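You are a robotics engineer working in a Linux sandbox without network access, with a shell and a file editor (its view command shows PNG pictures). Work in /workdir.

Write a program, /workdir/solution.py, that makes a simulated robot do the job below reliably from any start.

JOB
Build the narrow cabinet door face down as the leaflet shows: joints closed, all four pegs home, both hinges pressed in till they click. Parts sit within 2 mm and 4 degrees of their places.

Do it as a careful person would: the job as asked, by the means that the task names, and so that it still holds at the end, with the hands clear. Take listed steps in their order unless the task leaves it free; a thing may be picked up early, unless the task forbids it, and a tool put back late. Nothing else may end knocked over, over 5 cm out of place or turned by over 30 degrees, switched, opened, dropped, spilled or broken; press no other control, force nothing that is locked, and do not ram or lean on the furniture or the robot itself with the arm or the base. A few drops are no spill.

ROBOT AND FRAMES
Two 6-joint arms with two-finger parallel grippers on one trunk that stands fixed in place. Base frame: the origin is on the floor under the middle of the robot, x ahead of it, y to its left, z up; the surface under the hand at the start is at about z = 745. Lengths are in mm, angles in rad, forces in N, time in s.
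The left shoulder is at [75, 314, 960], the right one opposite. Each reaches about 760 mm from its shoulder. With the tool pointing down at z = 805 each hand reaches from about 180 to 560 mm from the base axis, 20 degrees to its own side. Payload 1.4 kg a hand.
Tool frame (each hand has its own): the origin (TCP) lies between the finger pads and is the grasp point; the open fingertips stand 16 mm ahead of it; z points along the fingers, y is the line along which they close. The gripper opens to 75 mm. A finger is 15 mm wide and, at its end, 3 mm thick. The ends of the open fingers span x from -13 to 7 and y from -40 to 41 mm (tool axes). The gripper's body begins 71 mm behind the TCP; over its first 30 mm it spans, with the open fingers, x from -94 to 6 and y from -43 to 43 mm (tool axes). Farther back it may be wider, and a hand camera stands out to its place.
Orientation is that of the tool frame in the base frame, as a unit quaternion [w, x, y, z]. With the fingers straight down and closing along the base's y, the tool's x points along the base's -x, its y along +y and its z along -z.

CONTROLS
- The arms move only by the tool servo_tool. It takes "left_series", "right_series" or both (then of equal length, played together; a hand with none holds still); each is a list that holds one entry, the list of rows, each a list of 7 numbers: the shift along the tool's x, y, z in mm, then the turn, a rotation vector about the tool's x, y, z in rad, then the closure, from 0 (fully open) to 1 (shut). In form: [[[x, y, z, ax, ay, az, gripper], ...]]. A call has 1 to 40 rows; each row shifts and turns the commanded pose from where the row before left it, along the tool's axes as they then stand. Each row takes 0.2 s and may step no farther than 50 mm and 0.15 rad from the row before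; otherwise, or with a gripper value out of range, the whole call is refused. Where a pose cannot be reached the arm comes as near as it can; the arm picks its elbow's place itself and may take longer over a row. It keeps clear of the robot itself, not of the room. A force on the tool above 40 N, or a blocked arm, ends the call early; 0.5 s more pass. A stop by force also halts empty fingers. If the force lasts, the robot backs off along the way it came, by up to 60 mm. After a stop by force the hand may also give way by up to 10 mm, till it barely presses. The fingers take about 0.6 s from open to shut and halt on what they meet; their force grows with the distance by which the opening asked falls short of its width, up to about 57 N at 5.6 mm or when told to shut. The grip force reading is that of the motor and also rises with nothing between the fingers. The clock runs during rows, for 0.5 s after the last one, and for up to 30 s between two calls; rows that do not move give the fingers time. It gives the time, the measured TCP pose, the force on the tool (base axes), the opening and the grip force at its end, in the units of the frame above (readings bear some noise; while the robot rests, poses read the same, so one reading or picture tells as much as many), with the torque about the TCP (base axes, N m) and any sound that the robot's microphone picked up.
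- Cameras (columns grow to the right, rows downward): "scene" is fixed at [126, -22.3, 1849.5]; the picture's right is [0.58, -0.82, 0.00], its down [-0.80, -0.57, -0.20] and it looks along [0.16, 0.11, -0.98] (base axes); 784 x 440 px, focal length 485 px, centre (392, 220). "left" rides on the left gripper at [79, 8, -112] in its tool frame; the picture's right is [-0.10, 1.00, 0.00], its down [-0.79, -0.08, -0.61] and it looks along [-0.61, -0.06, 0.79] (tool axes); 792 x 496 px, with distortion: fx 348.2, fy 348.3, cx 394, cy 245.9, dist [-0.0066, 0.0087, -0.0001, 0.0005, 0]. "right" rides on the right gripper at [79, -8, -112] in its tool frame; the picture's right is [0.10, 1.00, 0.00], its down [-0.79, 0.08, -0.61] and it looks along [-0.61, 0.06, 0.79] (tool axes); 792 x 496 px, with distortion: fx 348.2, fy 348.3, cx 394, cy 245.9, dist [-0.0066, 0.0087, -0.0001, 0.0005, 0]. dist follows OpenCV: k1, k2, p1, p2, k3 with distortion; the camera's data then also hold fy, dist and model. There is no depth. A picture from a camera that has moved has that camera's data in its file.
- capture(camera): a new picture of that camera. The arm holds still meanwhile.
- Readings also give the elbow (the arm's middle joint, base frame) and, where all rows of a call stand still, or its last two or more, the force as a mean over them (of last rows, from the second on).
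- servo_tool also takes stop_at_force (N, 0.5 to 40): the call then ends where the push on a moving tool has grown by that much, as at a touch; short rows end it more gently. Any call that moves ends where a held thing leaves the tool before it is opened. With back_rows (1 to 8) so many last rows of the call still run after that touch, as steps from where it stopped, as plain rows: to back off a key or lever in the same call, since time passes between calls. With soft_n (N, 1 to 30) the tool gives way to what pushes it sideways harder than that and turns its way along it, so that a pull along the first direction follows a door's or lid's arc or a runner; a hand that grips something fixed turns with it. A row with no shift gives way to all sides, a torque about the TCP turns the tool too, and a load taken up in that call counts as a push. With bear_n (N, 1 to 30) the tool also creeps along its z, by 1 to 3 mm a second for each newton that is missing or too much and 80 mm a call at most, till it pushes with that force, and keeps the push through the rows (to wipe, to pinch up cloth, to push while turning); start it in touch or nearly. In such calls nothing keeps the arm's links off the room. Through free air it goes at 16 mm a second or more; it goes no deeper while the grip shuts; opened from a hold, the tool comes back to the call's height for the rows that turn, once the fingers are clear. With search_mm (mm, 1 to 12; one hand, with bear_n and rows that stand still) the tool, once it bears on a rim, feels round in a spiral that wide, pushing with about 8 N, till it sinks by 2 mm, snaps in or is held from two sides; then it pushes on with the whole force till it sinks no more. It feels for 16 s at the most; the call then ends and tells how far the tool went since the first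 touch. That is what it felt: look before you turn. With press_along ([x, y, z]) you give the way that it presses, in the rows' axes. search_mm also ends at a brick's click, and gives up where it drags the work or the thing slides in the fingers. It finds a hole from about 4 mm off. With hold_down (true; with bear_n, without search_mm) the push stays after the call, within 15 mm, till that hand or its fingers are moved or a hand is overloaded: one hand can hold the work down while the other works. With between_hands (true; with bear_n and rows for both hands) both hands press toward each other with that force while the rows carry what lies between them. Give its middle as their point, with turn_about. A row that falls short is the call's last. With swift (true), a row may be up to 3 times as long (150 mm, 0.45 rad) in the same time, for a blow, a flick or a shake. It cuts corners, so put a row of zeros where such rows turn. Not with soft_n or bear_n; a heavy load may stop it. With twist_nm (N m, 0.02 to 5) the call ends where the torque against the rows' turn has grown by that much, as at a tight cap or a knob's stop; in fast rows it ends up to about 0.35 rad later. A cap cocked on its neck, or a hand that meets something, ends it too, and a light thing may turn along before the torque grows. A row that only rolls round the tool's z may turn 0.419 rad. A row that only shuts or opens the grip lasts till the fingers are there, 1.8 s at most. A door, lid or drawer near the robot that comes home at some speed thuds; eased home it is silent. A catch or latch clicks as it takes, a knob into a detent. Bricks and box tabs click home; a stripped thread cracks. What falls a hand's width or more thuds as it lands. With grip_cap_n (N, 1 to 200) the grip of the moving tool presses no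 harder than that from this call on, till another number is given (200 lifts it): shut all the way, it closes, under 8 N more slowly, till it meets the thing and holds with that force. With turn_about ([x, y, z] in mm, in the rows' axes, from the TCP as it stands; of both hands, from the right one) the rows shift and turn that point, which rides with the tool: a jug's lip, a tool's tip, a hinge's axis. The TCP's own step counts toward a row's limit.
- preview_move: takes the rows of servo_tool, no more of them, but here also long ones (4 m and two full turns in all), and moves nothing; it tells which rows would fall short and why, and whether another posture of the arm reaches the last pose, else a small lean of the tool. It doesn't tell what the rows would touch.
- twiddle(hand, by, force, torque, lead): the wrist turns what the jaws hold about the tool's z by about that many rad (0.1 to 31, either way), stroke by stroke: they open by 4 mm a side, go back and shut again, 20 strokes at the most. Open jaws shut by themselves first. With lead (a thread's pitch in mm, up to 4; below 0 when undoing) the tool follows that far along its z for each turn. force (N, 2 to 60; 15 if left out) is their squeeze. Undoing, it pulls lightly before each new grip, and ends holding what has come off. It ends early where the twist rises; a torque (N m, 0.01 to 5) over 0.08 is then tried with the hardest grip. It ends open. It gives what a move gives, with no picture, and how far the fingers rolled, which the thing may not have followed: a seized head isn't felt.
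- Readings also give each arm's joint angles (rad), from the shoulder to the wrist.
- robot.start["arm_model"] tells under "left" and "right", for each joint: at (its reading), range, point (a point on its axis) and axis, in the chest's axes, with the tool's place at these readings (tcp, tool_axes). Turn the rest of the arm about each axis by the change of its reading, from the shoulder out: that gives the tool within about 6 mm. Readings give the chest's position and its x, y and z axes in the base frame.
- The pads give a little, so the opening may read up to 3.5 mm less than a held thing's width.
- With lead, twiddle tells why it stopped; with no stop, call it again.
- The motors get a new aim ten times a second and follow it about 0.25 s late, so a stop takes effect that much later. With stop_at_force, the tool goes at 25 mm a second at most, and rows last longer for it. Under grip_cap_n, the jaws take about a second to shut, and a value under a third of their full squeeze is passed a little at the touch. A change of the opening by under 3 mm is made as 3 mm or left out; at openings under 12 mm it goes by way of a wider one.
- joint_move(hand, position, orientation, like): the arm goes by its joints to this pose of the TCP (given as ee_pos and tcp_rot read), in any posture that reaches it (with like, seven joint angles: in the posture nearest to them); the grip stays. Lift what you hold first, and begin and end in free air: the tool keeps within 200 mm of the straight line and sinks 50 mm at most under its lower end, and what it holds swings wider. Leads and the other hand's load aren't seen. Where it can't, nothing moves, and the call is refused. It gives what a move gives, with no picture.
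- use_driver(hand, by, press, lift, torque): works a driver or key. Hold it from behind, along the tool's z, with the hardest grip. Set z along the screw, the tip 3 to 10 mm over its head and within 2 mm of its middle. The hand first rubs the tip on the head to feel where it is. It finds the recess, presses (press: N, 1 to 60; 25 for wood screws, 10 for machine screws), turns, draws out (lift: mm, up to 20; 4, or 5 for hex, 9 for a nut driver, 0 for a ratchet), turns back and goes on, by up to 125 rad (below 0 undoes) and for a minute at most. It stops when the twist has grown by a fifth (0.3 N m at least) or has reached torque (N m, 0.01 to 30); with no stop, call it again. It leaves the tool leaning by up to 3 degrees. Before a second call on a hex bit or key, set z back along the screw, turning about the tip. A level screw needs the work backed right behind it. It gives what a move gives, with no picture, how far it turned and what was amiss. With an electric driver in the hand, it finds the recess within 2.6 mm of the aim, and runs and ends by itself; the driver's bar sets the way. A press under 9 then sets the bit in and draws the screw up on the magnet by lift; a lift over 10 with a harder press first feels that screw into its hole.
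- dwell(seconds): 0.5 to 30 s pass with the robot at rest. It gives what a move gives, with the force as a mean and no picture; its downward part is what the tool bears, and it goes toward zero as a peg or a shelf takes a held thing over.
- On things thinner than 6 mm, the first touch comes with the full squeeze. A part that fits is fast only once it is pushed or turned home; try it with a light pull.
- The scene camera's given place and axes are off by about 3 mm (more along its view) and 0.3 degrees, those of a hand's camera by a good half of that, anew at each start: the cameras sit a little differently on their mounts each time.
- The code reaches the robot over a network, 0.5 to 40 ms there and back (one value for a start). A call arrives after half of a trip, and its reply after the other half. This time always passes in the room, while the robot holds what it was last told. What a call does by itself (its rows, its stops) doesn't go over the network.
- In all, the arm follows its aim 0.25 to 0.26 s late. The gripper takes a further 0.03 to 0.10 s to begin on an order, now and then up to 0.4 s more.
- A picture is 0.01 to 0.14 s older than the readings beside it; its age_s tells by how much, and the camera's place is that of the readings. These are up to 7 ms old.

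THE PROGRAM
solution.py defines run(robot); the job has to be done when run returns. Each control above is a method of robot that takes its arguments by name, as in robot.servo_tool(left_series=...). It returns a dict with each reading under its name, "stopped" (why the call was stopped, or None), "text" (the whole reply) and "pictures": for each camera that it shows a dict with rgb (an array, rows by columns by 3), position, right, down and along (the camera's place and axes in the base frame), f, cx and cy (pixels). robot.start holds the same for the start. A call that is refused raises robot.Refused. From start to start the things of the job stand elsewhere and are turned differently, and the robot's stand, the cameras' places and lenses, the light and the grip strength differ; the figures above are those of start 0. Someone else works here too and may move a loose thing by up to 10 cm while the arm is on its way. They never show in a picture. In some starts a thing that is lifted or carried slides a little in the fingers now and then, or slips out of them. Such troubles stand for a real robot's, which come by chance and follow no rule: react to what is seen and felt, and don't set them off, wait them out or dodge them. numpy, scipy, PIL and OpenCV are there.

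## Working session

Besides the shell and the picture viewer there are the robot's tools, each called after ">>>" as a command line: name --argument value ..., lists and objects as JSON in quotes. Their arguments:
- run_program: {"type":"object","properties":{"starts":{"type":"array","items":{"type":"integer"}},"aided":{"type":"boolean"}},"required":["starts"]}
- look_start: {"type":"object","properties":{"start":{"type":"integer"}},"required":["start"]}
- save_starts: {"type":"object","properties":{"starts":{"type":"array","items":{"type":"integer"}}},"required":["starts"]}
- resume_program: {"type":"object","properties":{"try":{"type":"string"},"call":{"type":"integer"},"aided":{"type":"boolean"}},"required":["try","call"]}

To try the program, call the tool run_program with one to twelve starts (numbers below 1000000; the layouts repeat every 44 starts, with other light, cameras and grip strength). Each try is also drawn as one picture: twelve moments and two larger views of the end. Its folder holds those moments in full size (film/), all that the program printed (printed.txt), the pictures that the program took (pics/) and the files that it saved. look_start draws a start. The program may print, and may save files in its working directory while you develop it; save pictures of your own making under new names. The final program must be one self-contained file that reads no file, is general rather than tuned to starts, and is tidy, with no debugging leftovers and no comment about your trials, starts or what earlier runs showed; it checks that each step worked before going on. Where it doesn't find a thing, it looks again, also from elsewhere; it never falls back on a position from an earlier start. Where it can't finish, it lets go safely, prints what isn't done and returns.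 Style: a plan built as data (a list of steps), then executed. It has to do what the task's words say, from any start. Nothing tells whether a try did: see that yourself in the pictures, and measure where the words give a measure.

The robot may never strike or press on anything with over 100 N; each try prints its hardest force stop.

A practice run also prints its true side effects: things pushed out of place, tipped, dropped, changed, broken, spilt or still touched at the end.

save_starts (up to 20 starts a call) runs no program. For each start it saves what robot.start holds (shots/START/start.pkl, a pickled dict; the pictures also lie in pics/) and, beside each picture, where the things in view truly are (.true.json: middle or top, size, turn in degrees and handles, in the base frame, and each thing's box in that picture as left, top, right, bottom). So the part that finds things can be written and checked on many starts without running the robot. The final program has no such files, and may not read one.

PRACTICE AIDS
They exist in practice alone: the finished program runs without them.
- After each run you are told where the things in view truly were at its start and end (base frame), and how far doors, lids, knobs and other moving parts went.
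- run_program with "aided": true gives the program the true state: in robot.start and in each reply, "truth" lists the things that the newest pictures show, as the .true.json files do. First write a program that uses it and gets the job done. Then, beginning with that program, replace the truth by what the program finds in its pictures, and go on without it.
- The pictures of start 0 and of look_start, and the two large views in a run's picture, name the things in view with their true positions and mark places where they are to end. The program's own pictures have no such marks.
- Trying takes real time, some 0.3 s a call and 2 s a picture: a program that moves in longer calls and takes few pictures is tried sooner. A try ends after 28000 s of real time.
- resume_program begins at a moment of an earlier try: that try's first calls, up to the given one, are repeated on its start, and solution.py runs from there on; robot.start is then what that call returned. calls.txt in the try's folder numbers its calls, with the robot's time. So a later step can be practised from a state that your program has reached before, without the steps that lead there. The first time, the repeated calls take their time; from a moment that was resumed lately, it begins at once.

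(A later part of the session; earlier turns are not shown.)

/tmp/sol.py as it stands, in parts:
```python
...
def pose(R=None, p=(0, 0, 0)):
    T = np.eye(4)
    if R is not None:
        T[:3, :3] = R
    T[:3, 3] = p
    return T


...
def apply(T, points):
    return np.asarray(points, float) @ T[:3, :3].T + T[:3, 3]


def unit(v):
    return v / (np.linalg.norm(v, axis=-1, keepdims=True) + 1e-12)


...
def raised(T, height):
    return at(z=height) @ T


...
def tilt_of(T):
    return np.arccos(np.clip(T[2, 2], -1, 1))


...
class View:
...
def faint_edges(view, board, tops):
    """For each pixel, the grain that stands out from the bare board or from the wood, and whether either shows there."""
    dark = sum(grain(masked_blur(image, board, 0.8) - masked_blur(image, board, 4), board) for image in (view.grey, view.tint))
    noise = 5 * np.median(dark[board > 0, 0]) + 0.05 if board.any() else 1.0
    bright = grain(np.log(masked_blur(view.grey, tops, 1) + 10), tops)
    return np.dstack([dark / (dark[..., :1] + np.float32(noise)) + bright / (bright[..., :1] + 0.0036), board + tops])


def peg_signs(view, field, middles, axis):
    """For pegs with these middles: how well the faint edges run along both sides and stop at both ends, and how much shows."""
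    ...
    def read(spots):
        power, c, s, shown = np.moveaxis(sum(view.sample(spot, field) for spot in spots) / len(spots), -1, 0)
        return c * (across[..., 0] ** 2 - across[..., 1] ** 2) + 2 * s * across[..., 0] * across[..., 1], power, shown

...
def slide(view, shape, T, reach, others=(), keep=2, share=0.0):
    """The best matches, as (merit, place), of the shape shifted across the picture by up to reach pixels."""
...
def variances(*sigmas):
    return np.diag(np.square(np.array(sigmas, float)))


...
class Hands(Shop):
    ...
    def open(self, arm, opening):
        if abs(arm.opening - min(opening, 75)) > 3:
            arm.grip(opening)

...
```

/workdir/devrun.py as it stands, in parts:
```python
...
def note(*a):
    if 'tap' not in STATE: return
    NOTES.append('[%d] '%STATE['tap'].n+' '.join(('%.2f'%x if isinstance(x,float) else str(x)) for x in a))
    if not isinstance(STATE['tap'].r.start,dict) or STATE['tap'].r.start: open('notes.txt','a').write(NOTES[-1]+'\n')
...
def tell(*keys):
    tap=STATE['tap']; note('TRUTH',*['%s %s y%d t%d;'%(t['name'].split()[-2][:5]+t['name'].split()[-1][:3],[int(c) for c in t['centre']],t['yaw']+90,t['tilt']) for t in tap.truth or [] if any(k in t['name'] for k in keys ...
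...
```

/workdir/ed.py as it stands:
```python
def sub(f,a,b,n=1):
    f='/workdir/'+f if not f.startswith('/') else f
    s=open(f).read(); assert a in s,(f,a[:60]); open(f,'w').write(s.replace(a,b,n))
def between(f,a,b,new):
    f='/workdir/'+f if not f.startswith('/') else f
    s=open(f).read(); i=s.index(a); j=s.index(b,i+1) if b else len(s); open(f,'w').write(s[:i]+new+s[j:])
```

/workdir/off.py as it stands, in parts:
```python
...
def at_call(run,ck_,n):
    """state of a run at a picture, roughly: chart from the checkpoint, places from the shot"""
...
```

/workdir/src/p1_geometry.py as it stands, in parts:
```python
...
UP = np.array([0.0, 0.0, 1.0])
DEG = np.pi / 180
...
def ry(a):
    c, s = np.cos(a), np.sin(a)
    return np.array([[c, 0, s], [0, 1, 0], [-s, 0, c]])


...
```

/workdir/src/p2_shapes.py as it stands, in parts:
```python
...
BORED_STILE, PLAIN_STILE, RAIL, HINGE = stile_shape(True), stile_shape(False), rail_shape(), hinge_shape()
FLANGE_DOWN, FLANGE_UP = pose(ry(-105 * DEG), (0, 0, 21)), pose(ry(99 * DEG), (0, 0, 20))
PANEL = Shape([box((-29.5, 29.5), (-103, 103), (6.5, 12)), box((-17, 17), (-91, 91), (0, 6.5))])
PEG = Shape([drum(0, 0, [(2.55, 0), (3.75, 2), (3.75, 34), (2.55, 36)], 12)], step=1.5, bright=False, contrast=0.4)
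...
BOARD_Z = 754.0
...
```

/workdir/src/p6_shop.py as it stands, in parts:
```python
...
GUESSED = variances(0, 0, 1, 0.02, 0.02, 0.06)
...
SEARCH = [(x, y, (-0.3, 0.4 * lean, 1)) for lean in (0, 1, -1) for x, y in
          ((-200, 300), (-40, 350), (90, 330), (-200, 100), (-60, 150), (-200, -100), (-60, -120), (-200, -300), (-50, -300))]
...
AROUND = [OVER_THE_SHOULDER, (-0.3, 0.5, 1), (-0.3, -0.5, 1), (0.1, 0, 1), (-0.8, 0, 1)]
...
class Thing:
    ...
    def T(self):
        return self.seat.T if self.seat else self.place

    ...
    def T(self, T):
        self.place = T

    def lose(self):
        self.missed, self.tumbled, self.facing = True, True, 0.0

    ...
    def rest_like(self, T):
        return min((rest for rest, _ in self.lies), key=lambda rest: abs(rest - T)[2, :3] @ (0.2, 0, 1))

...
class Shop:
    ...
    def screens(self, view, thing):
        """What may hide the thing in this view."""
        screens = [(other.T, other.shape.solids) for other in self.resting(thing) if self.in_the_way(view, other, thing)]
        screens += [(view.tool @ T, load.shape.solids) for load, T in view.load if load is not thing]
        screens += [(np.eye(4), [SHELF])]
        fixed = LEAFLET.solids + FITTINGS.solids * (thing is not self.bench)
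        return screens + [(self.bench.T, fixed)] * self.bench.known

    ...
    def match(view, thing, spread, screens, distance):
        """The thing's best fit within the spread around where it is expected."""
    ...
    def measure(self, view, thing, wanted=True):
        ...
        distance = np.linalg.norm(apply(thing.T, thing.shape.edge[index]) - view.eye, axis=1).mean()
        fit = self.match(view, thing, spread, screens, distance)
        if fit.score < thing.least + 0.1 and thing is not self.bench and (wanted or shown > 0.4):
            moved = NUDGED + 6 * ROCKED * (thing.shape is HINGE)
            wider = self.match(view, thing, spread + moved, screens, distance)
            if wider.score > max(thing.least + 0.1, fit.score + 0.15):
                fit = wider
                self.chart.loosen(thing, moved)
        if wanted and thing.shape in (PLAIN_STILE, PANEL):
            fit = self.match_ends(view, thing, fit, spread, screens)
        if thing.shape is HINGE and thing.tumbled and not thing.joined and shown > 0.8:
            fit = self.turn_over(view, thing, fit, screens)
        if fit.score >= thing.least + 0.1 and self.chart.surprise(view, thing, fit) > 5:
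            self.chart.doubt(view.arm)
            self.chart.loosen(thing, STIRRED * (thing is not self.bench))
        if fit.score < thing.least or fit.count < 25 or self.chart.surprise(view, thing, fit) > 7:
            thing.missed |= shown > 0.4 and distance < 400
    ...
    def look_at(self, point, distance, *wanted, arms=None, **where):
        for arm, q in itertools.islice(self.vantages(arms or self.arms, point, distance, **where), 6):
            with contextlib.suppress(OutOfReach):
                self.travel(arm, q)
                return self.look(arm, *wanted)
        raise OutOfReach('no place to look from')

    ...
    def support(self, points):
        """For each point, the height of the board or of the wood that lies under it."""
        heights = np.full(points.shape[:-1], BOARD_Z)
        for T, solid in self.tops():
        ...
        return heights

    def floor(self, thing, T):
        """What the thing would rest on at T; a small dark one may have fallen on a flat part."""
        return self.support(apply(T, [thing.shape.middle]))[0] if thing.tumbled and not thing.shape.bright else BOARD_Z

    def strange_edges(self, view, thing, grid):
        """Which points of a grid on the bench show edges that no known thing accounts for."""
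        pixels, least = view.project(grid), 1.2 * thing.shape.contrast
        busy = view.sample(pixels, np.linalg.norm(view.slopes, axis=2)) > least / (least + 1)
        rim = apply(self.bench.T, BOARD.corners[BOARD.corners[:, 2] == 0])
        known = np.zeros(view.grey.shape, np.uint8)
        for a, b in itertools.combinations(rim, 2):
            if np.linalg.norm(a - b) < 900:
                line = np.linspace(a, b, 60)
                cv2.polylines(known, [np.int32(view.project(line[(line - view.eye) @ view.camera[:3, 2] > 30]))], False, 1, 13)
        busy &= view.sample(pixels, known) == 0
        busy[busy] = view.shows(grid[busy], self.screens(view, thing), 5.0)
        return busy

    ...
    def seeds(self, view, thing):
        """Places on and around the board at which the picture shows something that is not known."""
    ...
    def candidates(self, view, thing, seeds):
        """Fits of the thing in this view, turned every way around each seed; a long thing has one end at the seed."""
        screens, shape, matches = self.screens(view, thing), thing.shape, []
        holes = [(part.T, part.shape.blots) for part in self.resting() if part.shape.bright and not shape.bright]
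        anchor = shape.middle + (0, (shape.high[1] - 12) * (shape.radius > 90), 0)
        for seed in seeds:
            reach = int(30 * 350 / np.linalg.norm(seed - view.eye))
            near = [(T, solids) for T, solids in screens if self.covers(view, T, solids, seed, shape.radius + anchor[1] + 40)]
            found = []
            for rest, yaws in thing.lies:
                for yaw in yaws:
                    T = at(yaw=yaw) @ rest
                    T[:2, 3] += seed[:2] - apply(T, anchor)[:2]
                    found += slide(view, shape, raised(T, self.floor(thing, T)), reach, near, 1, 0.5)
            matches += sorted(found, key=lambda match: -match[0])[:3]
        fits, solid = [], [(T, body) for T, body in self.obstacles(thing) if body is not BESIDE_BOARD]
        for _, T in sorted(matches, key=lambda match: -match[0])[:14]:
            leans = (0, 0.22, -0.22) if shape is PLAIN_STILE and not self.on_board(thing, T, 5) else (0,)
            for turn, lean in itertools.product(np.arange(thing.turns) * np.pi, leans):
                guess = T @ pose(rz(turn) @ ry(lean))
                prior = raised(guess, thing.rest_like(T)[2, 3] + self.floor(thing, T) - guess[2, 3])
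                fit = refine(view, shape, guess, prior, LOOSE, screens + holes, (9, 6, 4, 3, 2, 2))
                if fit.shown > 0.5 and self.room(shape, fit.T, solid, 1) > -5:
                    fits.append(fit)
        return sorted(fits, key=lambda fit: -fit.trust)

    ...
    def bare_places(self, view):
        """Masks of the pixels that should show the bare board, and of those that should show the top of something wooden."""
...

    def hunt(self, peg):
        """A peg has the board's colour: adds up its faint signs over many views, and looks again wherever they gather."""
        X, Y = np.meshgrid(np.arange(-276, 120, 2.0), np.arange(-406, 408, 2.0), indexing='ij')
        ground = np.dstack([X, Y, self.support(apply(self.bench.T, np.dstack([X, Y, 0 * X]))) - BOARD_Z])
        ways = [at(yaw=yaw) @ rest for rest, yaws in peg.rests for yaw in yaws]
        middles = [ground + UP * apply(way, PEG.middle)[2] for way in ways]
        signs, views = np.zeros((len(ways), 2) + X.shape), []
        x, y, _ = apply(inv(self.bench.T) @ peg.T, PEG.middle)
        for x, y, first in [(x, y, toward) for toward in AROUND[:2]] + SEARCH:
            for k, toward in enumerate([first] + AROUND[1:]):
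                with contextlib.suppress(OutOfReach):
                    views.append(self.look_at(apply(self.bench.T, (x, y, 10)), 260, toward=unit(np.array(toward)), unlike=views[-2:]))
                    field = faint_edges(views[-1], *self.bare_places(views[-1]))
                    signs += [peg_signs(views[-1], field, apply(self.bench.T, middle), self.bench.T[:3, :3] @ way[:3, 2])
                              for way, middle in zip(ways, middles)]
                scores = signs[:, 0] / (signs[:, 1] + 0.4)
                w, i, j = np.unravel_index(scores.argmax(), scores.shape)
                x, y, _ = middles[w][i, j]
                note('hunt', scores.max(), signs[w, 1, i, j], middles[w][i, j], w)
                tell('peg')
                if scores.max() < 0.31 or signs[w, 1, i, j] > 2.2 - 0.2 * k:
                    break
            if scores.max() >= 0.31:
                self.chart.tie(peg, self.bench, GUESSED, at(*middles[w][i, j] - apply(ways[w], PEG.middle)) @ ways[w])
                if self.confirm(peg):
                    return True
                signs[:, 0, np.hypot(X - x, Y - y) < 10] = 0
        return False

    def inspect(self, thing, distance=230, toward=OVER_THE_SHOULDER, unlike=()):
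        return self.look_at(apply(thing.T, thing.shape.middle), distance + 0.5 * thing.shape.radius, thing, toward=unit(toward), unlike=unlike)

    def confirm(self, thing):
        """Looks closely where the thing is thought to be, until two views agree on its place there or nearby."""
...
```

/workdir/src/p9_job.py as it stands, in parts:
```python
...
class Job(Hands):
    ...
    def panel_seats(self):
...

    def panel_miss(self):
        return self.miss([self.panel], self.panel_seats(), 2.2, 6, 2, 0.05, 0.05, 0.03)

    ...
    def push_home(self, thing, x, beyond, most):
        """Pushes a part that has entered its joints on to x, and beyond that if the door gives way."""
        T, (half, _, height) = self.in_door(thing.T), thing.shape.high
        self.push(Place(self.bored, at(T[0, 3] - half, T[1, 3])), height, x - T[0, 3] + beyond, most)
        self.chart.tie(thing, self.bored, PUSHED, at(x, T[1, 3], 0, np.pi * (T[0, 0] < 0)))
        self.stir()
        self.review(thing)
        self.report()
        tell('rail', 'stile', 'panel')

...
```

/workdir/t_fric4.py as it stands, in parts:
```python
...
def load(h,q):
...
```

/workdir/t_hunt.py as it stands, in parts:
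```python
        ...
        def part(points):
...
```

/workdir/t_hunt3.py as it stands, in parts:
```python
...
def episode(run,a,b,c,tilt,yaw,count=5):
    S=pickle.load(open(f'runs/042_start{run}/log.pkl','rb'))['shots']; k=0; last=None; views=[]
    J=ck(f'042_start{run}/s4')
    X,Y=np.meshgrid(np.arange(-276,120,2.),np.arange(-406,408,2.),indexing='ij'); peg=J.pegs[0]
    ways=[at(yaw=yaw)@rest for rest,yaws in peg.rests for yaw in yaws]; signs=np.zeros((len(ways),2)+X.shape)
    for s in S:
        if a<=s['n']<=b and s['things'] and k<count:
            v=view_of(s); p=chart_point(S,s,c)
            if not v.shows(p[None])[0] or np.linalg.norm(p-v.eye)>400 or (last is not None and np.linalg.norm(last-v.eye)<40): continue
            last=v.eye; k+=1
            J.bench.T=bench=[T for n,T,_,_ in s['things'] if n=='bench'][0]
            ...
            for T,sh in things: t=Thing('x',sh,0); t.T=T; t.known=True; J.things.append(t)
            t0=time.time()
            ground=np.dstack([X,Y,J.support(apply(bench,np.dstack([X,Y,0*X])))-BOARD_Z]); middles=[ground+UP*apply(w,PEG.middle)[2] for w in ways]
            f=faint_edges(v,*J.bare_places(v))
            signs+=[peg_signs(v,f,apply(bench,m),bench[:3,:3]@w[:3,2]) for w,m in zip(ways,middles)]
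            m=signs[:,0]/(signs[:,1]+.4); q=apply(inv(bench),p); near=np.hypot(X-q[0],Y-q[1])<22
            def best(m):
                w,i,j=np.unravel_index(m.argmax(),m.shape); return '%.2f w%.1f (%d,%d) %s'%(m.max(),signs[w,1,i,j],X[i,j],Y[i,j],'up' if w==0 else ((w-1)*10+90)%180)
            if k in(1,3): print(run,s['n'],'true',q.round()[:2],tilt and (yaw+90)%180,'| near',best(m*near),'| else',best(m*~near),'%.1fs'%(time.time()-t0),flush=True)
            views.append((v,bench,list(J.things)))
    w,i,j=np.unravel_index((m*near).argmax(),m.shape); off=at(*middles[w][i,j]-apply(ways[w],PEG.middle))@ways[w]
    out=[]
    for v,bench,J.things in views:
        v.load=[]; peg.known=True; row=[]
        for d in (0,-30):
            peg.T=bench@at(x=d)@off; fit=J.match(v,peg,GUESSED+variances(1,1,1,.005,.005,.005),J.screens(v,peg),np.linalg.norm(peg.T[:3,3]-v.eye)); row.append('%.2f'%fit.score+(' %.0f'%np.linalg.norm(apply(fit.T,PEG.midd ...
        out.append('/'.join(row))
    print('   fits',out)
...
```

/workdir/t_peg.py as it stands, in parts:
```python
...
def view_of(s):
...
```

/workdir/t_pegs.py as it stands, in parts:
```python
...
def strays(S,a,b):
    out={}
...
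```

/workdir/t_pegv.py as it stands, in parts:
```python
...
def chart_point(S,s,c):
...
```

View /workdir/v/a.png

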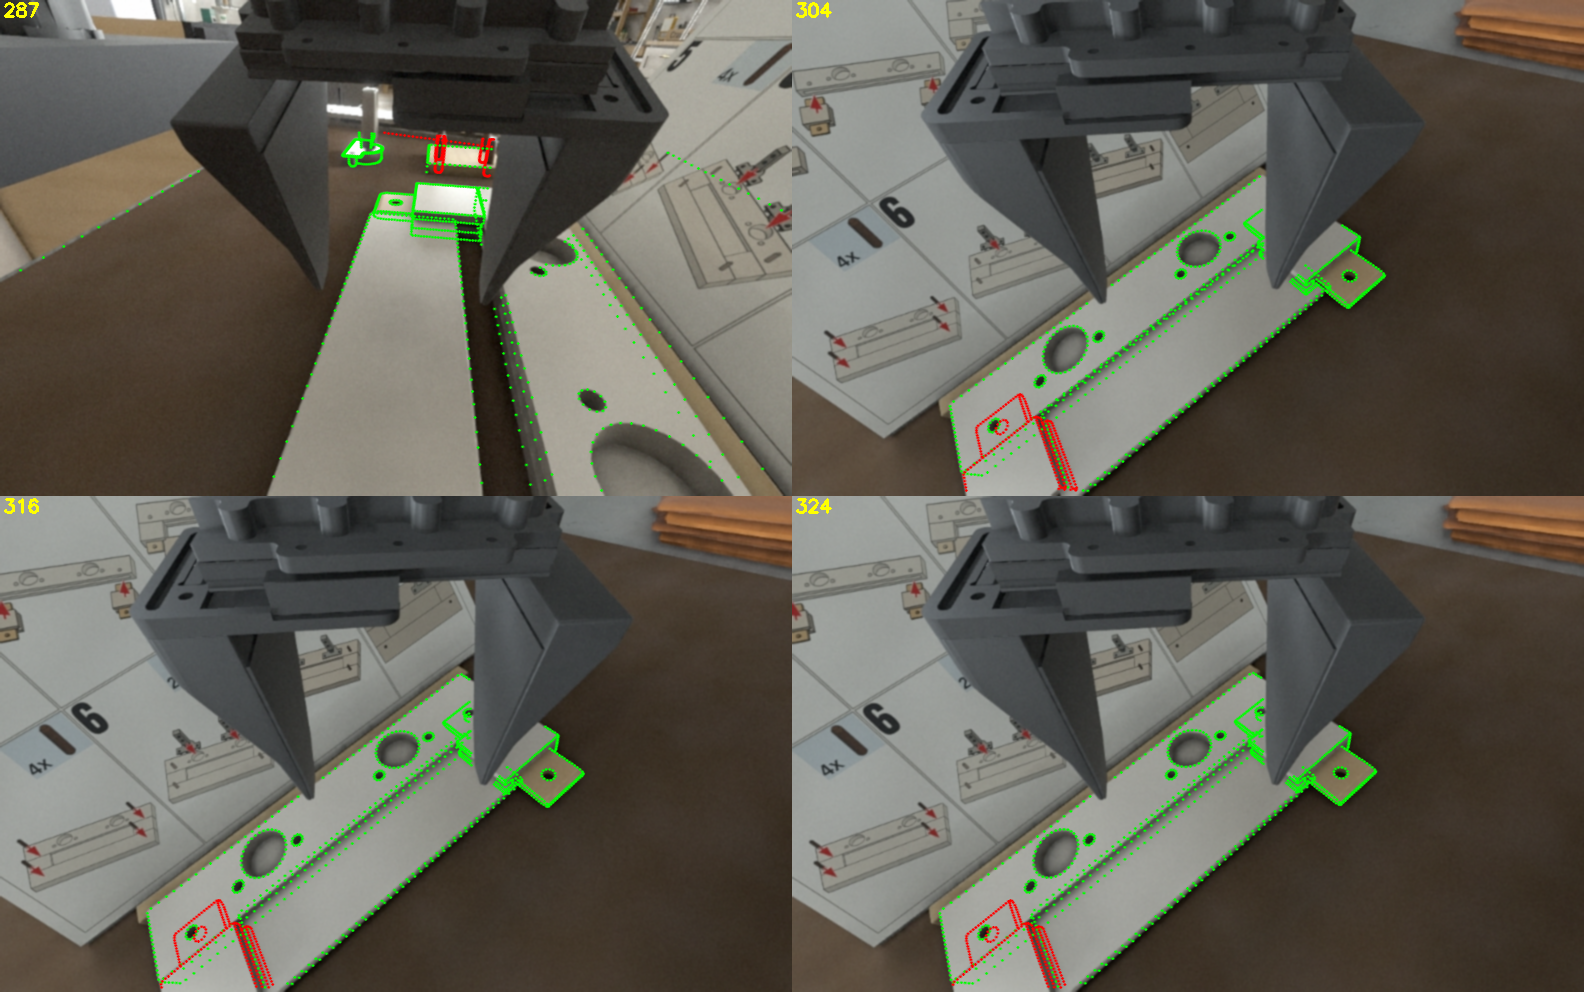

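```bash
cd /workdir; python3 - <<'EOF'
from ed import sub,between
sub('src/p6_shop.py','if wanted and thing.shape in (PLAIN_STILE, PANEL):','if wanted and (thing.shape is PLAIN_STILE or thing.shape is PANEL and not thing.joined):')
sub('src/p9_job.py','self.panel_seats(), 2.2, 6, 2,','self.panel_seats(), 2.5, 15, 2,')
sub('src/p9_job.py','at(x, T[1, 3], 0, np.pi * (T[0, 0] < 0)))','at(x, np.clip(T[1, 3], -2, 2), 0, np.pi * (T[0, 0] < 0)))')
EOF
grep -n -A200 'ckpt s8' runs/044_start311/notes.txt | grep -v -e shove -e 'turn over' | cut -c1-200 | head -70
```

```text
443:[767] ckpt s8 call 767
444-[767] STEP left hinge 0 inf
445-[767] fetch hinge left 14.24 False [-127.19  265.14   21.94] 94.00 grip [ 9.43 -0.   37.39] [-0.94  0.    0.34]
446-[775] took hinge left True 17.30 [-1.79  0.67  0.09  0.12  0.17  0.27]
447-[786] fetch hinge left 7.90 False [-135.88  334.36   20.87] 105.01 grip [ 9.43  0.   46.61] [-0.94  0.   -0.34]
448-[796] took hinge left True 17.30 [-0.19 -0.28  1.59 -1.34 -0.36 -1.32]
449-[806] fetch hinge left 1.62 True [-136.5   240.65   -0.14] 0.01 grip [-4.03  0.   61.11] [ 0.5   0.   -0.87]
450-[815] took hinge left True 17.30 [-0.46  0.12  0.86  0.04 -0.24 -0.07]
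451-[817] hold left [26.42  0.16 54.29] [ 23.38 -23.1   90.41]
452-[818] SETBACK the left arm was stopped: stopped in row 11 (left hand): the held thing left the tool; the commanded pose is now the measured one 
453-[822] find hinge True
455-[824] confirm hinge 0 0
456-[824] unconfirmed hinge False 0.00
458-[826] confirm hinge 0 0
459-[826] unconfirmed hinge False 0.00
461-[828] confirm hinge 0 0
462-[828] unconfirmed hinge False 0.00
463-[838] confirm hinge 0 0
464-[838] unconfirmed hinge True 89.15
466-[840] confirm hinge 0.13 0
467-[840] unconfirmed hinge False 0.01
468-[842] confirm hinge 0 0.01
469-[842] unconfirmed hinge False 38.61
470-[844] confirm hinge 0.01 0.07
472-[844] unconfirmed hinge True 47.37
474-[846] confirm hinge 0.16 0
475-[846] unconfirmed hinge False 0.01
478-[852] confirm hinge 0 0
479-[852] unconfirmed hinge False 0.02
481-[854] confirm hinge 0 0
482-[854] unconfirmed hinge False 0.02
484-[856] confirm hinge 0 0
485-[856] unconfirmed hinge False 0.00
488-[876] confirm hinge 0 0
489-[876] unconfirmed hinge False 0.00
491-[878] confirm hinge 0 0
492-[878] unconfirmed hinge False 0.01
494-[880] confirm hinge 0 0.08
495-[880] unconfirmed hinge False 1.51
498-[886] confirm hinge 0 0
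499-[886] unconfirmed hinge False 0.03
501-[888] confirm hinge 0 0
502-[888] unconfirmed hinge False 0.00
504-[890] confirm hinge 0 0
505-[890] unconfirmed hinge False 0.00
508-[901] confirm hinge 0 -0.00
510-[901] unconfirmed hinge True 88.79
512-[903] confirm hinge 0.08 0.03
513-[903] unconfirmed hinge False 3.39
515-[905] confirm hinge 0.03 0
516-[905] unconfirmed hinge False 0.01
518-[907] confirm hinge 0 0.08
520-[907] unconfirmed hinge True 76.65
522-[909] confirm hinge 0.17 0
523-[909] unconfirmed hinge False 0.01
525-[913] confirm hinge 0 0.05
527-[913] unconfirmed hinge True 22.40
529-[915] confirm hinge 0.11 -0.00
530-[915] unconfirmed hinge False 9.91
532-[917] confirm hinge -0.00 0
533-[917] unconfirmed hinge False 0.01
535-[920] confirm hinge 0 0
537-[920] unconfirmed hinge True 84.90
538-[922] confirm hinge 0.22 0
539-[922] unconfirmed hinge False 0.00
542-[950] confirm hinge 0 0.02
544-[950] unconfirmed hinge True 85.62
546-[952] confirm hinge 0.08 -0.00
547-[952] unconfirmed hinge False 3.61
548-[954] confirm hinge -0.00 0
```

```bash
cd /workdir; grep -A400 'ckpt s6' runs/044_start306/notes.txt | grep -v -e shove -e 'turn over' | cut -c1-220 | head -70
```

```text
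[547] ckpt s6 call 547
[547] STEP near right peg 0 inf
[547] fetch peg left 3.72 True [-56.11 281.21  12.13] 0.51 grip [ 1.2  -4.47 39.73] [-0.09  0.33 -0.94]
[550] SETBACK the peg is not where it was 
[552] find peg True
[554] confirm peg 0 0.44
[554] STEP near right peg 1 inf
[554] fetch peg left 3.80 True [-56.03 280.22  12.13] 0.51 grip [-1.2   4.47 39.73] [ 0.09 -0.33 -0.94]
[561] SETBACK the peg is not between the fingers 
[564] find peg True
[566] confirm peg 0 0.29
[566] STEP near right peg 2 inf
[566] fetch peg left 3.95 True [-21.12 158.36  -0.16] 0.12 grip [ 0.    4.62 39.73] [-0.   -0.34 -0.94]
[576] took peg left True 6.80 [-0.3  -1.34  0.86 -0.54 -0.03 -0.47]
[578] hold left [ 7.47 -0.49 38.62] [-15.39 -15.55 -88.66]
[596] over [ 0.27 -0.11 -1.17  0.01 -0.01  0.01] [ 7.37 -0.45 38.57] [0.48 0.25 0.59]
[599] stooped [-0.22  0.01 10.68  0.   -0.02  0.01] [ 1.35 -0.51 -0.79]
[609] touch [ 0.81  0.67  8.34  0.   -0.    0.  ] [ 7.37 -0.44 38.57]
[629] pressed 7 [-0.87  0.9  -0.75 -0.   -0.    0.01] [ 7.37 -0.44 38.57]
[634] gauged 0.05 [0.98 0.46 0.34 0.34 0.39 0.3  0.26 0.26 0.25]
[634] TRUTH walnupeg [507, 387, 772] y7 t0; walnupeg [470, -17, 775] y77 t0; walnupeg [546, -18, 775] y-79 t0; walnupeg [548, 230, 775] y-12 t0;
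[634] PASSED near right peg
[634] ckpt s7 call 634
[634] STEP near left peg 0 inf
[634] push left 70 [ 0.57  0.   -0.82] [-14.89   0.    20.8 ]
[659] door pla [-100.    -0.1    0. ] 179.9; stile [ 4.9 -1.   0.1]
[659] TRUTH boredsti [562, 106, 763] y0 t0; plainsti [462, 107, 763] y180 t0; doorrai [511, -17, 763] y180 t0; doorrai [512, 231, 763] y0 t0; doorpan [510, 106, 760] y180 t0;
[659] fetch peg left 2.15 True [-60.61 280.24  12.12] 0.51 grip [ 0.8  -1.39 40.02] [ 0.  0. -1.]
[668] SETBACK the peg is not between the fingers 
[671] find peg True
[673] confirm peg 0 0.42
[673] STEP near left peg 1 inf
[673] fetch peg left 2.25 True [-60.47 279.57  12.11] 0.51 grip [ 0.    1.6  40.02] [ 0.  0. -1.]
[682] SETBACK the peg is not between the fingers 
[685] find peg True
[687] confirm peg 0 0.31
[687] STEP near left peg 2 inf
[687] fetch peg left 2.28 True [-60.48 281.91  12.11] 0.51 grip [-2.19 -2.19 40.  ] [ 0.12  0.12 -0.98]
[695] SETBACK the peg is not between the fingers 
[698] find peg True
[700] confirm peg 0 0.41
[700] STEP near left peg 3 inf
[700] fetch peg left 2.36 True [-61.02 279.19  12.11] 0.50 grip [-2.99  0.8  40.  ] [ 0.17 -0.04 -0.98]
[707] SETBACK the peg is not between the fingers 
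[710] find peg True
[712] confirm peg 0 0.40
[712] STEP near left peg 4 inf
[712] fetch peg left 3.51 True [-61.16 279.89  12.1 ] 0.50 grip [-0.   -1.6  40.02] [ 0.  0. -1.]
[719] SETBACK the peg is not between the fingers 
[722] find peg True
[724] confirm peg 0 0.38
[724] STEP near left peg 5 inf
[724] fetch peg left 3.54 True [-61.03 279.48  12.11] 0.50 grip [-0.8   1.39 40.02] [ 0.  0. -1.]
[731] SETBACK the peg is not between the fingers 
[734] find peg True
[736] confirm peg 0 0.33
[736] STEP near left peg 6 inf
[736] fetch peg left 4.31 True [-60.58 280.32  12.1 ] 0.50 grip [-1.55 -0.41 40.02] [ 0.  0. -1.]
[747] SETBACK the peg is not between the fingers 
[750] find peg True
[752] confirm peg 0 0.44
[752] STEP near left peg 7 inf
[752] fetch peg left 4.29 True [-61.15 279.63  12.1 ] 0.50 grip [ 1.13 -1.13 40.02] [ 0.  0. -1.]
[760] SETBACK the peg is not between the fingers 
[763] find peg True
[765] confirm peg 0 0.34
[765] STEP near left peg 8 inf
[765] fetch peg left 4.75 True [-60.66 279.66  12.09] 0.50 grip [-1.39  0.8  40.02] [ 0.  0. -1.]
[770] SETBACK the peg is not where it was 
[772] find peg True
```

```bash
cd /workdir; python3 show.py 044_start311 824 826 828 838 -c 2; python3 - <<'EOF'
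import pickle
S=pickle.load(open('runs/044_start311/log.pkl','rb'))['shots']
for s in S:
    if s['n'] in (824,826): print([t for t in s['truth'] if 'hinge' in t['name']])
EOF
```

```text
[{'name': 'press-in hinge', 'centre': [316.0, 320.0, 766.0], 'size': [64.0, 36.0, 72.0], 'yaw': 98.0, 'tilt': 105, 'foot_top_z': [739.0, 792.0]}, {'name': 'press-in hinge', 'centre': [437.0, 193.0, 776.0], 'size': [64.0, 36.0, 72.0], 'yaw': -14.0, 'tilt': 81, 'foot_top_z': [752.0, 800.0]}]
[{'name': 'press-in hinge', 'centre': [316.0, 320.0, 766.0], 'size': [64.0, 36.0, 72.0], 'yaw': 98.0, 'tilt': 105, 'foot_top_z': [739.0, 792.0]}, {'name': 'press-in hinge', 'centre': [437.0, 193.0, 776.0], 'size': [64.0, 36.0, 72.0], 'yaw': -14.0, 'tilt': 81, 'foot_top_z': [752.0, 800.0]}]
```

View /workdir/v/a.png

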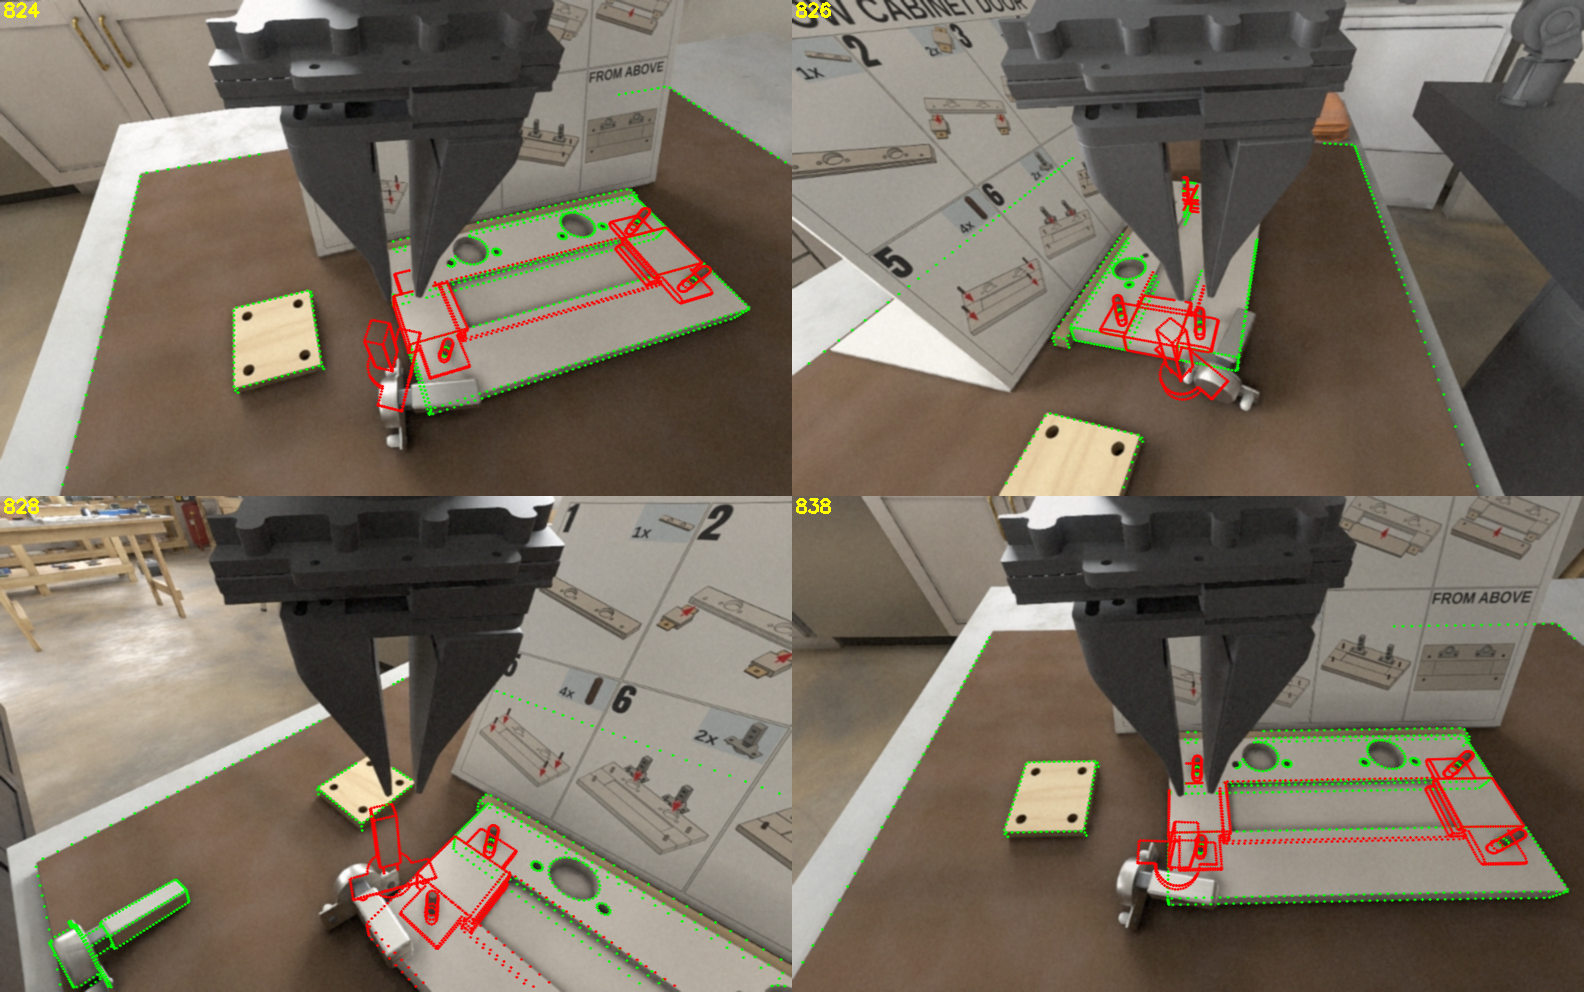

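```bash
cd /workdir; python3 - <<'EOF'
from ed import sub,between
sub('src/p2_shapes.py','''FLANGE_DOWN, FLANGE_UP = pose(ry(-105 * DEG), (0, 0, 21)), pose(ry(99 * DEG), (0, 0, 20))
''','''FLANGE_DOWN, FLANGE_UP, *PROPPED = (pose(R, (0, 0, -(HINGE.corners @ R[2]).min()))
                                    for R in (ry(pitch * DEG) for pitch in (-105, 99, -82, -120, 78, 115)))
''')
between('src/p6_shop.py','    def floor(','    def strange_edges','''    def floor(self, thing, T):
        """What the thing would rest on at T; a small dark one may have fallen on a flat part."""
        if thing.shape.bright or not thing.tumbled:
            return BOARD_Z
        return self.support(apply(T, np.outer((0.15, 0.85), UP * thing.shape.high))).min()

''')
sub('src/p6_shop.py','''            found = []
            for rest, yaws in thing.lies:
''','''            found, lies = [], thing.lies
            if shape is HINGE and thing.tumbled and np.ptp(self.support(seed + 30 * np.indices((3, 3, 1)).T - 30)) > 0:
                lies = lies + [(rest, np.arange(0, 360, 15) * DEG) for rest in PROPPED]
            for rest, yaws in lies:
''')
sub('src/p6_shop.py','''                    found += slide(view, shape, raised(T, self.floor(thing, T)), reach, near, 1, 0.5)
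''','''                    found += [(*match, rest) for match in slide(view, shape, raised(T, self.floor(thing, T)), reach, near, 1, 0.5)]
''')
sub('src/p6_shop.py','''        for _, T in sorted(matches, key=lambda match: -match[0])[:14]:''','''        for _, T, rest in sorted(matches, key=lambda match: -match[0])[:14]:''')
sub('src/p6_shop.py','''thing.rest_like(T)[2, 3] + self.floor(thing, T) - guess[2, 3])''','''rest[2, 3] + self.floor(thing, T) - guess[2, 3])''')
EOF
cat > t_prop.py <<'EOF'
import sys,time
from t_pegv import *
run,ckp,name=sys.argv[1:4]
S=pickle.load(open(f'runs/{run}/log.pkl','rb'))['shots']
print(FLANGE_DOWN[2,3],FLANGE_UP[2,3])
for n in map(int,sys.argv[4:]):
    J,s=at_call(run,ckp,n); v=view_of(s); v.load=[]
    tr=[t for t in s['truth'] if name in t['name']]; 
    things=[t for t in J.things if name in t.name]
    cs=[chart_point(S,s,t['centre']) for t in tr]
    th=max(things,key=lambda t:min(np.linalg.norm(apply(t.T,t.shape.middle)-c) for c in cs)); th.lose(); th.known=False
    t0=time.time(); seeds=J.seeds(v,th); fits=J.candidates(v,th,seeds)
    print(n,len(seeds),'%.1fs'%(time.time()-t0),['%.2f %s t%d'%(f.trust,(apply(f.T,th.shape.middle)-min(cs,key=lambda c:np.linalg.norm(apply(f.T,th.shape.middle)-c))).round(),tilt_of(f.T)/DEG) for f in fits[:4]])
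EOF
python3 t_prop.py 044_start311 s8 hinge 824 826 828 838 842 846
```

```text
23.947563291971377 19.812038176235482
824 15 8.1s ['0.52 [ 2.  1. -4.] t84', '0.32 [13.  5. 14.] t2', '0.29 [29.  1. 19.] t82', '0.27 [15.  5. 14.] t1']
826 22 14.6s ['0.66 [-0.  0.  1.] t80', '0.35 [ 3. -0. -9.] t105', '0.30 [ 5.  7. -8.] t104', '0.23 [10. 44. -9.] t106']
828 28 14.9s ['0.32 [18.  4. -0.] t115', '0.31 [77. 87. 25.] t2', '0.28 [62. 85. 26.] t0', '0.28 [22.  8. -8.] t104']
838 19 10.4s ['0.65 [-1.  1.  0.] t80', '0.63 [-0.  1.  0.] t80', '0.44 [17. 10. 13.] t2', '0.34 [25. -9. 18.] t82']
842 22 12.7s ['0.67 [-1. -0.  1.] t81', '0.32 [20. 13. -8.] t98', '0.27 [79. 43. -6.] t130', '0.17 [85. 75.  0.] t115']
846 16 10.7s ['0.60 [-0.  0.  0.] t79', '0.44 [ 4.  2. -2.] t84', '0.38 [ 3.  2. -2.] t85', '0.36 [ 8.  0. 33.] t5']
```

```bash
cd /workdir; python3 - <<'EOF'
from ed import sub,between
between('src/p2_shapes.py','FLANGE_DOWN, FLANGE_UP, *PROPPED','PANEL = ','''FLANGE_DOWN, FLANGE_UP = pose(ry(-105 * DEG), (0, 0, 21)), pose(ry(99 * DEG), (0, 0, 20))
PROPPED = [pose(ry(pitch * DEG), (0, 0, height)) for pitch, height in ((-82, 16), (-120, 38), (78, 15), (115, 37))]
''')
EOF
python3 t_prop.py 044_start311 s8 hinge 824 826 838;  python3 - <<'EOF'
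import sys; sys.path.insert(0,'/workdir')
from t_pegs import *
for run in ('303','304','305','306','310','311'):
    S=pickle.load(open(f'runs/044_start{run}/log.pkl','rb'))['shots']
    first={k for k in strays(S,0,60)}
    print(run,[(k,v[0],v[-1],len(v)) for k,v in strays(S,280,3000).items() if len(v)>=3 and not any(k==f for f in first)])
EOF
grep -h -e DROP runs/044_start30[346]/notes.txt
```

```text
21.0 20.0
824 15 7.3s ['0.48 [ 3.  1. -5.] t84', '0.37 [ 3.  1. -9.] t101', '0.32 [13.  5. 14.] t2', '0.27 [15.  5. 14.] t1']
826 22 12.6s ['0.65 [-0. -0.  0.] t81', '0.43 [  1.  -1. -11.] t105', '0.32 [  5.   5. -10.] t104', '0.28 [ 3. 51. -3.] t83']
838 19 10.3s ['0.65 [-1.  1. -0.] t80', '0.63 [-0.  1. -0.] t80', '0.44 [17. 10. 13.] t2', '0.37 [33. 11. -1.] t81']
303 [(((504, 173, 772), 0, -110), 431, 457, 11), (((435, -108, 777), 90, -119), 521, 599, 26), (((362, -94, 758), 90, -85), 554, 583, 10), (((435, -107, 777), 90, -120), 627, 636, 4), (((436, -108, 777), 90, -120), 655, 660, 3)]
304 [(((518, 197, 772), 0, -76), 305, 382, 27), (((520, 196, 772), 0, -76), 391, 410, 10), (((501, 296, 765), 120, 112), 565, 912, 108)]
305 [(((501, 96, 758), 90, -179), 372, 657, 107)]
306 [(((507, 387, 772), 0, -83), 330, 799, 84), (((537, 265, 772), 0, -59), 365, 571, 45), (((507, 387, 772), 0, -84), 687, 757, 18)]
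310 [(((457, 342, 758), 90, -61), 303, 691, 156), (((489, 394, 765), 117, -83), 387, 691, 133)]
311 [(((574, 323, 765), 117, -107), 522, 641, 45), (((510, 277, 784), 0, -88), 577, 599, 10), (((474, 239, 758), 90, -60), 657, 674, 9), (((445, 232, 758), 90, -59), 689, 710, 11), (((469, 170, 775), 179, 99), 748, 762, 3), (((469, 169, 775), 180, 99), 765, 817, 18), (((469, 169, 775), 180, 100), 824, 1313, 175)]
[119] DROP rail 11 28
[424] DROP peg 11 27
[512] DROP peg 22 28
[545] DROP peg 19 27
[833] DROP hinge 12 40
[888] DROP hinge 20 29
[298] DROP peg 7 18
[384] DROP peg 2 11
[558] DROP peg 1 11
[323] DROP peg 1 22
[358] DROP peg 12 18
```

```bash
cd /workdir; python3 - <<'EOF'
from ed import sub,between
between('src/p6_shop.py','    def hunt(self, peg):','    def inspect(','''    def pin_down(self, peg, sights, x, y):
        """Puts a peg where it fits the sights best near a point of the bench: lying, standing, leaning or sunk in a hole."""
        middles = apply(self.bench.T, np.stack(np.meshgrid(x + np.arange(-14, 15, 2), y + np.arange(-14, 15, 2), np.arange(3.75, 40, 2.5)), -1))
        middles, options = middles.reshape(15, -1, 3), []
        for tilt, yaw in [(0, 0)] + list(itertools.product((50, 62, 76), range(0, 360, 10))) + [(90, yaw) for yaw in range(90, 270, 10)]:
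            R = rz(yaw * DEG) @ ry(tilt * DEG)
            feet = middles - 18 * R[:, 2]
            signs, shown = sum(np.array(peg_signs(view, field, middles, R[:, 2])) for view, field in sights)
            height = feet[..., 2] - 3.75 * np.sin(tilt * DEG)
            floor = self.support(feet)
            rests = (height < floor + 1.5) & (height > (floor if tilt else BOARD_Z) - 1.5)
            rests &= tilt in (0, 90) or self.support(middles + 16 * R[:, 2]) > floor + 5
            scores = signs / (shown + 1) * rests
            options.append((scores.max(), pose(R, feet.reshape(-1, 3)[scores.argmax()])))
        note('pinned', max(options, key=lambda option: option[0]))
        self.chart.tie(peg, self.bench, GUESSED, inv(self.bench.T) @ max(options, key=lambda option: option[0])[1])

    def hunt(self, peg):
        """A peg has the board's colour: adds up its faint signs over many views, and looks again wherever they gather."""
        X, Y = np.meshgrid(np.arange(-276, 120, 2.0), np.arange(-406, 408, 2.0), indexing='ij')
        ground = np.dstack([X, Y, self.support(apply(self.bench.T, np.dstack([X, Y, 0 * X]))) - BOARD_Z])
        ways = [(at(yaw=yaw) @ rest)[:3, 2] for rest, yaws in peg.rests for yaw in yaws]
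        signs, sights = np.zeros((len(ways), 2) + X.shape, np.float32), []
        x, y, _ = apply(inv(self.bench.T) @ peg.T, PEG.middle)
        for x, y, first in [(x, y, toward) for toward in AROUND[:2]] + SEARCH:
            for k, toward in enumerate([first] + AROUND[1:]):
                with contextlib.suppress(OutOfReach):
                    view = self.look_at(apply(self.bench.T, (x, y, 10)), 260, toward=unit(np.array(toward)), unlike=[v for v, _ in sights])
                    sights = sights[-3:] + [(view, faint_edges(view, *self.bare_places(view)))]
                    for way, sums in zip(ways, signs):
                        sums += peg_signs(*sights[-1], apply(self.bench.T, ground + UP * (3.75 + 14.25 * way[2])), self.bench.T[:3, :3] @ way)
                scores = signs[:, 0] / (signs[:, 1] + 0.4)
                w, i, j = np.unravel_index(scores.argmax(), scores.shape)
                x, y = X[i, j], Y[i, j]
                note('hunt', scores.max(), signs[w, 1, i, j], x, y, w)
                tell('peg')
                if scores.max() < 0.31 or signs[w, 1, i, j] > 2.2 - 0.2 * k and k > 1:
                    break
            if scores.max() >= 0.31:
                self.pin_down(peg, sights, x, y)
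                if self.confirm(peg):
                    return True
                signs[:, 0, np.hypot(X - x, Y - y) < 10] = 0
        return False

''')
s=open('t_hunt3.py').read()
s=s.replace("f'runs/042_start{run}/log.pkl'","f'runs/{run}/log.pkl'").replace("ck(f'042_start{run}/s4')","ck(f'{run}/s4')")
s=s.replace("views.append((v,bench,list(J.things)))","views.append((v,bench,list(J.things),f))")
s=s.replace("if k in(1,3): print","if k in(3,): print")
a=s.index("    w,i,j=np.unravel_index((m*near)")
s=s[:a]+'''    w,i,j=np.unravel_index((m*near).argmax(),m.shape); t0=time.time(); J.pin_down(peg,[(v[0],v[3]) for v in views[:4]],X[i,j],Y[i,j]); off=inv(bench)@peg.T
    out=[]
    for v,bench,J.things,_ in views:
        v.load=[]; peg.known=True
        peg.T=bench@off; fit=J.match(v,peg,GUESSED+variances(2,2,1,.005,.005,.005),J.screens(v,peg),np.linalg.norm(peg.T[:3,3]-v.eye)); out.append('%.2f %.0f'%(fit.score,np.linalg.norm(apply(fit.T,PEG.middle)-apply(peg.T,PEG.middle))))
    print('   %.1fs'%(time.time()-t0),'err',(apply(off,PEG.middle)-q).round(),'tilt %d/%d'%(tilt_of(off)/DEG+.1,tilt),'yaw %d'%(np.arctan2(off[1,2],off[0,2])/DEG%180+.1),'fits',out)
EP=[('042_start'+e[0],)+e[1:] for e in EP]+[('044_start304',305,382,(518,197,772),0,0),('044_start304',565,700,(501,296,765),120,112),('044_start306',330,360,(507,387,772),0,0),('044_start306',670,730,(507,387,772),0,0),('044_start310',387,500,(489,394,765),117,-83),('044_start311',522,641,(574,323,765),117,-107),('044_start311',577,599,(510,277,784),0,0),('044_start305',372,657,(501,96,758),90,-179)]
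for e in EP[int(sys.argv[1]):]: episode(*e)
'''
open('t_hunt3.py','w').write(s)
EOF
python3 t_hunt3.py 0
```

```text
042_start112 523 true [-73. 239.] 0 | near 0.52 w1.9 (-72,242) up | else 0.23 w0.9 (-48,92) 0 0.8s
   1.5s err [-1. -1.  1.] tilt 0/0 yaw 43 fits ['0.70 1', '0.40 5', '0.77 2', '0.65 2', '0.71 2']
042_start123 836 true [ -90. -182.] 0 | near 0.46 w3.0 (-90,-180) up | else 0.23 w1.0 (-274,-136) 70 0.8s
   1.2s err [0. 2. 1.] tilt 0/0 yaw 83 fits ['0.60 1', '0.65 0', '0.61 1']
042_start123 354 true [ 36. 263.] 18 | near 0.52 w2.0 (40,262) 20 | else 0.43 w1.0 (-202,304) 160 0.8s
   1.4s err [ 4.  1. -0.] tilt 90/90 yaw 19 fits ['0.00 0', '0.51 0', '0.53 1', '0.51 0', '0.52 1']
042_start39 724 true [-144.  118.] 14 | near 0.64 w2.6 (-140,122) 10 | else 0.32 w1.5 (-44,94) 0 0.9s
   1.6s err [ 2.  0. -0.] tilt 90/90 yaw 20 fits ['0.61 1', '0.58 1', '0.56 1', '0.78 0', '0.63 1']
042_start23 405 true [-48. 250.] 89 | near 0.58 w1.9 (-52,248) 90 | else 0.23 w0.5 (30,74) 70 1.1s
   1.6s err [-4. -2.  0.] tilt 90/90 yaw 90 fits ['0.75 1', '0.85 3', '0.71 1', '0.80 1', '0.61 1']
042_start23 596 true [-11. 170.] 0 | near 0.40 w2.7 (-10,172) up | else 0.30 w1.1 (-52,252) 80 0.9s
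   1.6s err [1. 2. 1.] tilt 0/0 yaw 54 fits ['0.72 2', '0.77 1', '0.74 1', '0.77 1', '0.87 1']
042_start2 463 true [-38. 234.] 1 | near 0.41 w2.1 (-38,234) 170 | else 0.22 w1.7 (-50,98) 10 0.7s
   1.5s err [-0. -0.  0.] tilt 90/90 yaw 170 fits ['0.51 1', '0.54 1', '0.54 1', '0.51 1', '0.51 1']
042_start37 596 true [-161.   53.] 34 | near 0.86 w3.0 (-160,52) 30 | else 0.22 w1.2 (-48,94) 10 0.8s
   1.2s err [ 1. -1. -0.] tilt 90/90 yaw 29 fits ['0.66 1', '0.89 0', '0.57 1']
   0.9s err [ -3. -28. -13.] tilt 90/0 yaw 68 fits ['0.37 1', '0.33 0']
042_start37 619 true [-45. 180.] 0 | near 0.65 w3.0 (-44,180) up | else 0.35 w0.5 (-160,46) 30 0.7s
   1.5s err [1. 2. 1.] tilt 0/0 yaw 152 fits ['0.76 1', '0.74 1', '0.64 1', '0.67 1']
044_start304 309 true [-32. 201.] 0 | near 0.40 w2.9 (-32,202) up | else 0.25 w1.1 (38,134) 100 0.8s
   1.6s err [0. 1. 1.] tilt 0/0 yaw 151 fits ['0.69 0', '0.72 0', '0.72 1', '0.69 0', '0.71 0']
044_start304 571 true [-51. 300.] 22 | near 0.53 w1.9 (-44,302) 100 | else 0.32 w2.2 (-50,94) 0 0.9s
   1.7s err [3. 2. 0.] tilt 62/120 yaw 90 fits ['0.67 1', '0.67 1', '0.65 1', '0.72 2', '0.71 2']
044_start306 342 true [-50. 280.] 0 | near 0.31 w1.3 (-58,278) up | else 0.23 w0.5 (38,128) 100 0.9s
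   1.7s err [-2.  0.  1.] tilt 0/0 yaw 88 fits ['0.94 1', '0.96 1', '0.97 1', '0.84 1', '0.96 1']
044_start306 687 true [-50. 280.] 0 | near 0.15 w1.4 (-60,280) 0 | else 0.23 w0.4 (30,64) 70 0.9s
   1.6s err [-0. -0.  1.] tilt 0/0 yaw 101 fits ['0.97 0', '0.91 0', '0.92 0', '0.94 0', '0.93 0']
044_start310 391 true [-72. 279.] 7 | near 0.38 w2.3 (-76,280) 0 | else 0.25 w1.7 (-114,228) 40 0.8s
   1.7s err [-2. -1.  0.] tilt 62/117 yaw 10 fits ['0.58 1', '0.53 2', '0.68 1', '0.69 1', '0.68 2']
044_start311 526 true [ 22. 277.] 163 | near 0.56 w2.4 (22,280) 0 | else 0.20 w0.9 (32,126) 70 1.1s
   1.5s err [2. 3. 0.] tilt 62/117 yaw 179 fits ['0.79 3', '0.83 3', '0.70 2', '0.79 3', '0.67 2']
044_start311 581 true [-41. 231.] 0 | near 0.72 w2.7 (-42,230) up | else 0.46 w0.9 (28,286) 150 0.8s
   1.6s err [-1. -1. -4.] tilt 0/0 yaw 9 fits ['0.97 3', '0.73 1', '0.86 1', '0.97 3', '0.72 2']
044_start305 376 true [ 50. 100.] 91 | near 0.17 w2.8 (34,86) 110 | else 0.21 w2.3 (34,66) 70 0.8s
   1.4s err [-12.  -6.   5.] tilt 76/90 yaw 119 fits ['0.00 0', '0.00 0', '0.00 0', '0.00 0', '0.00 0']
```

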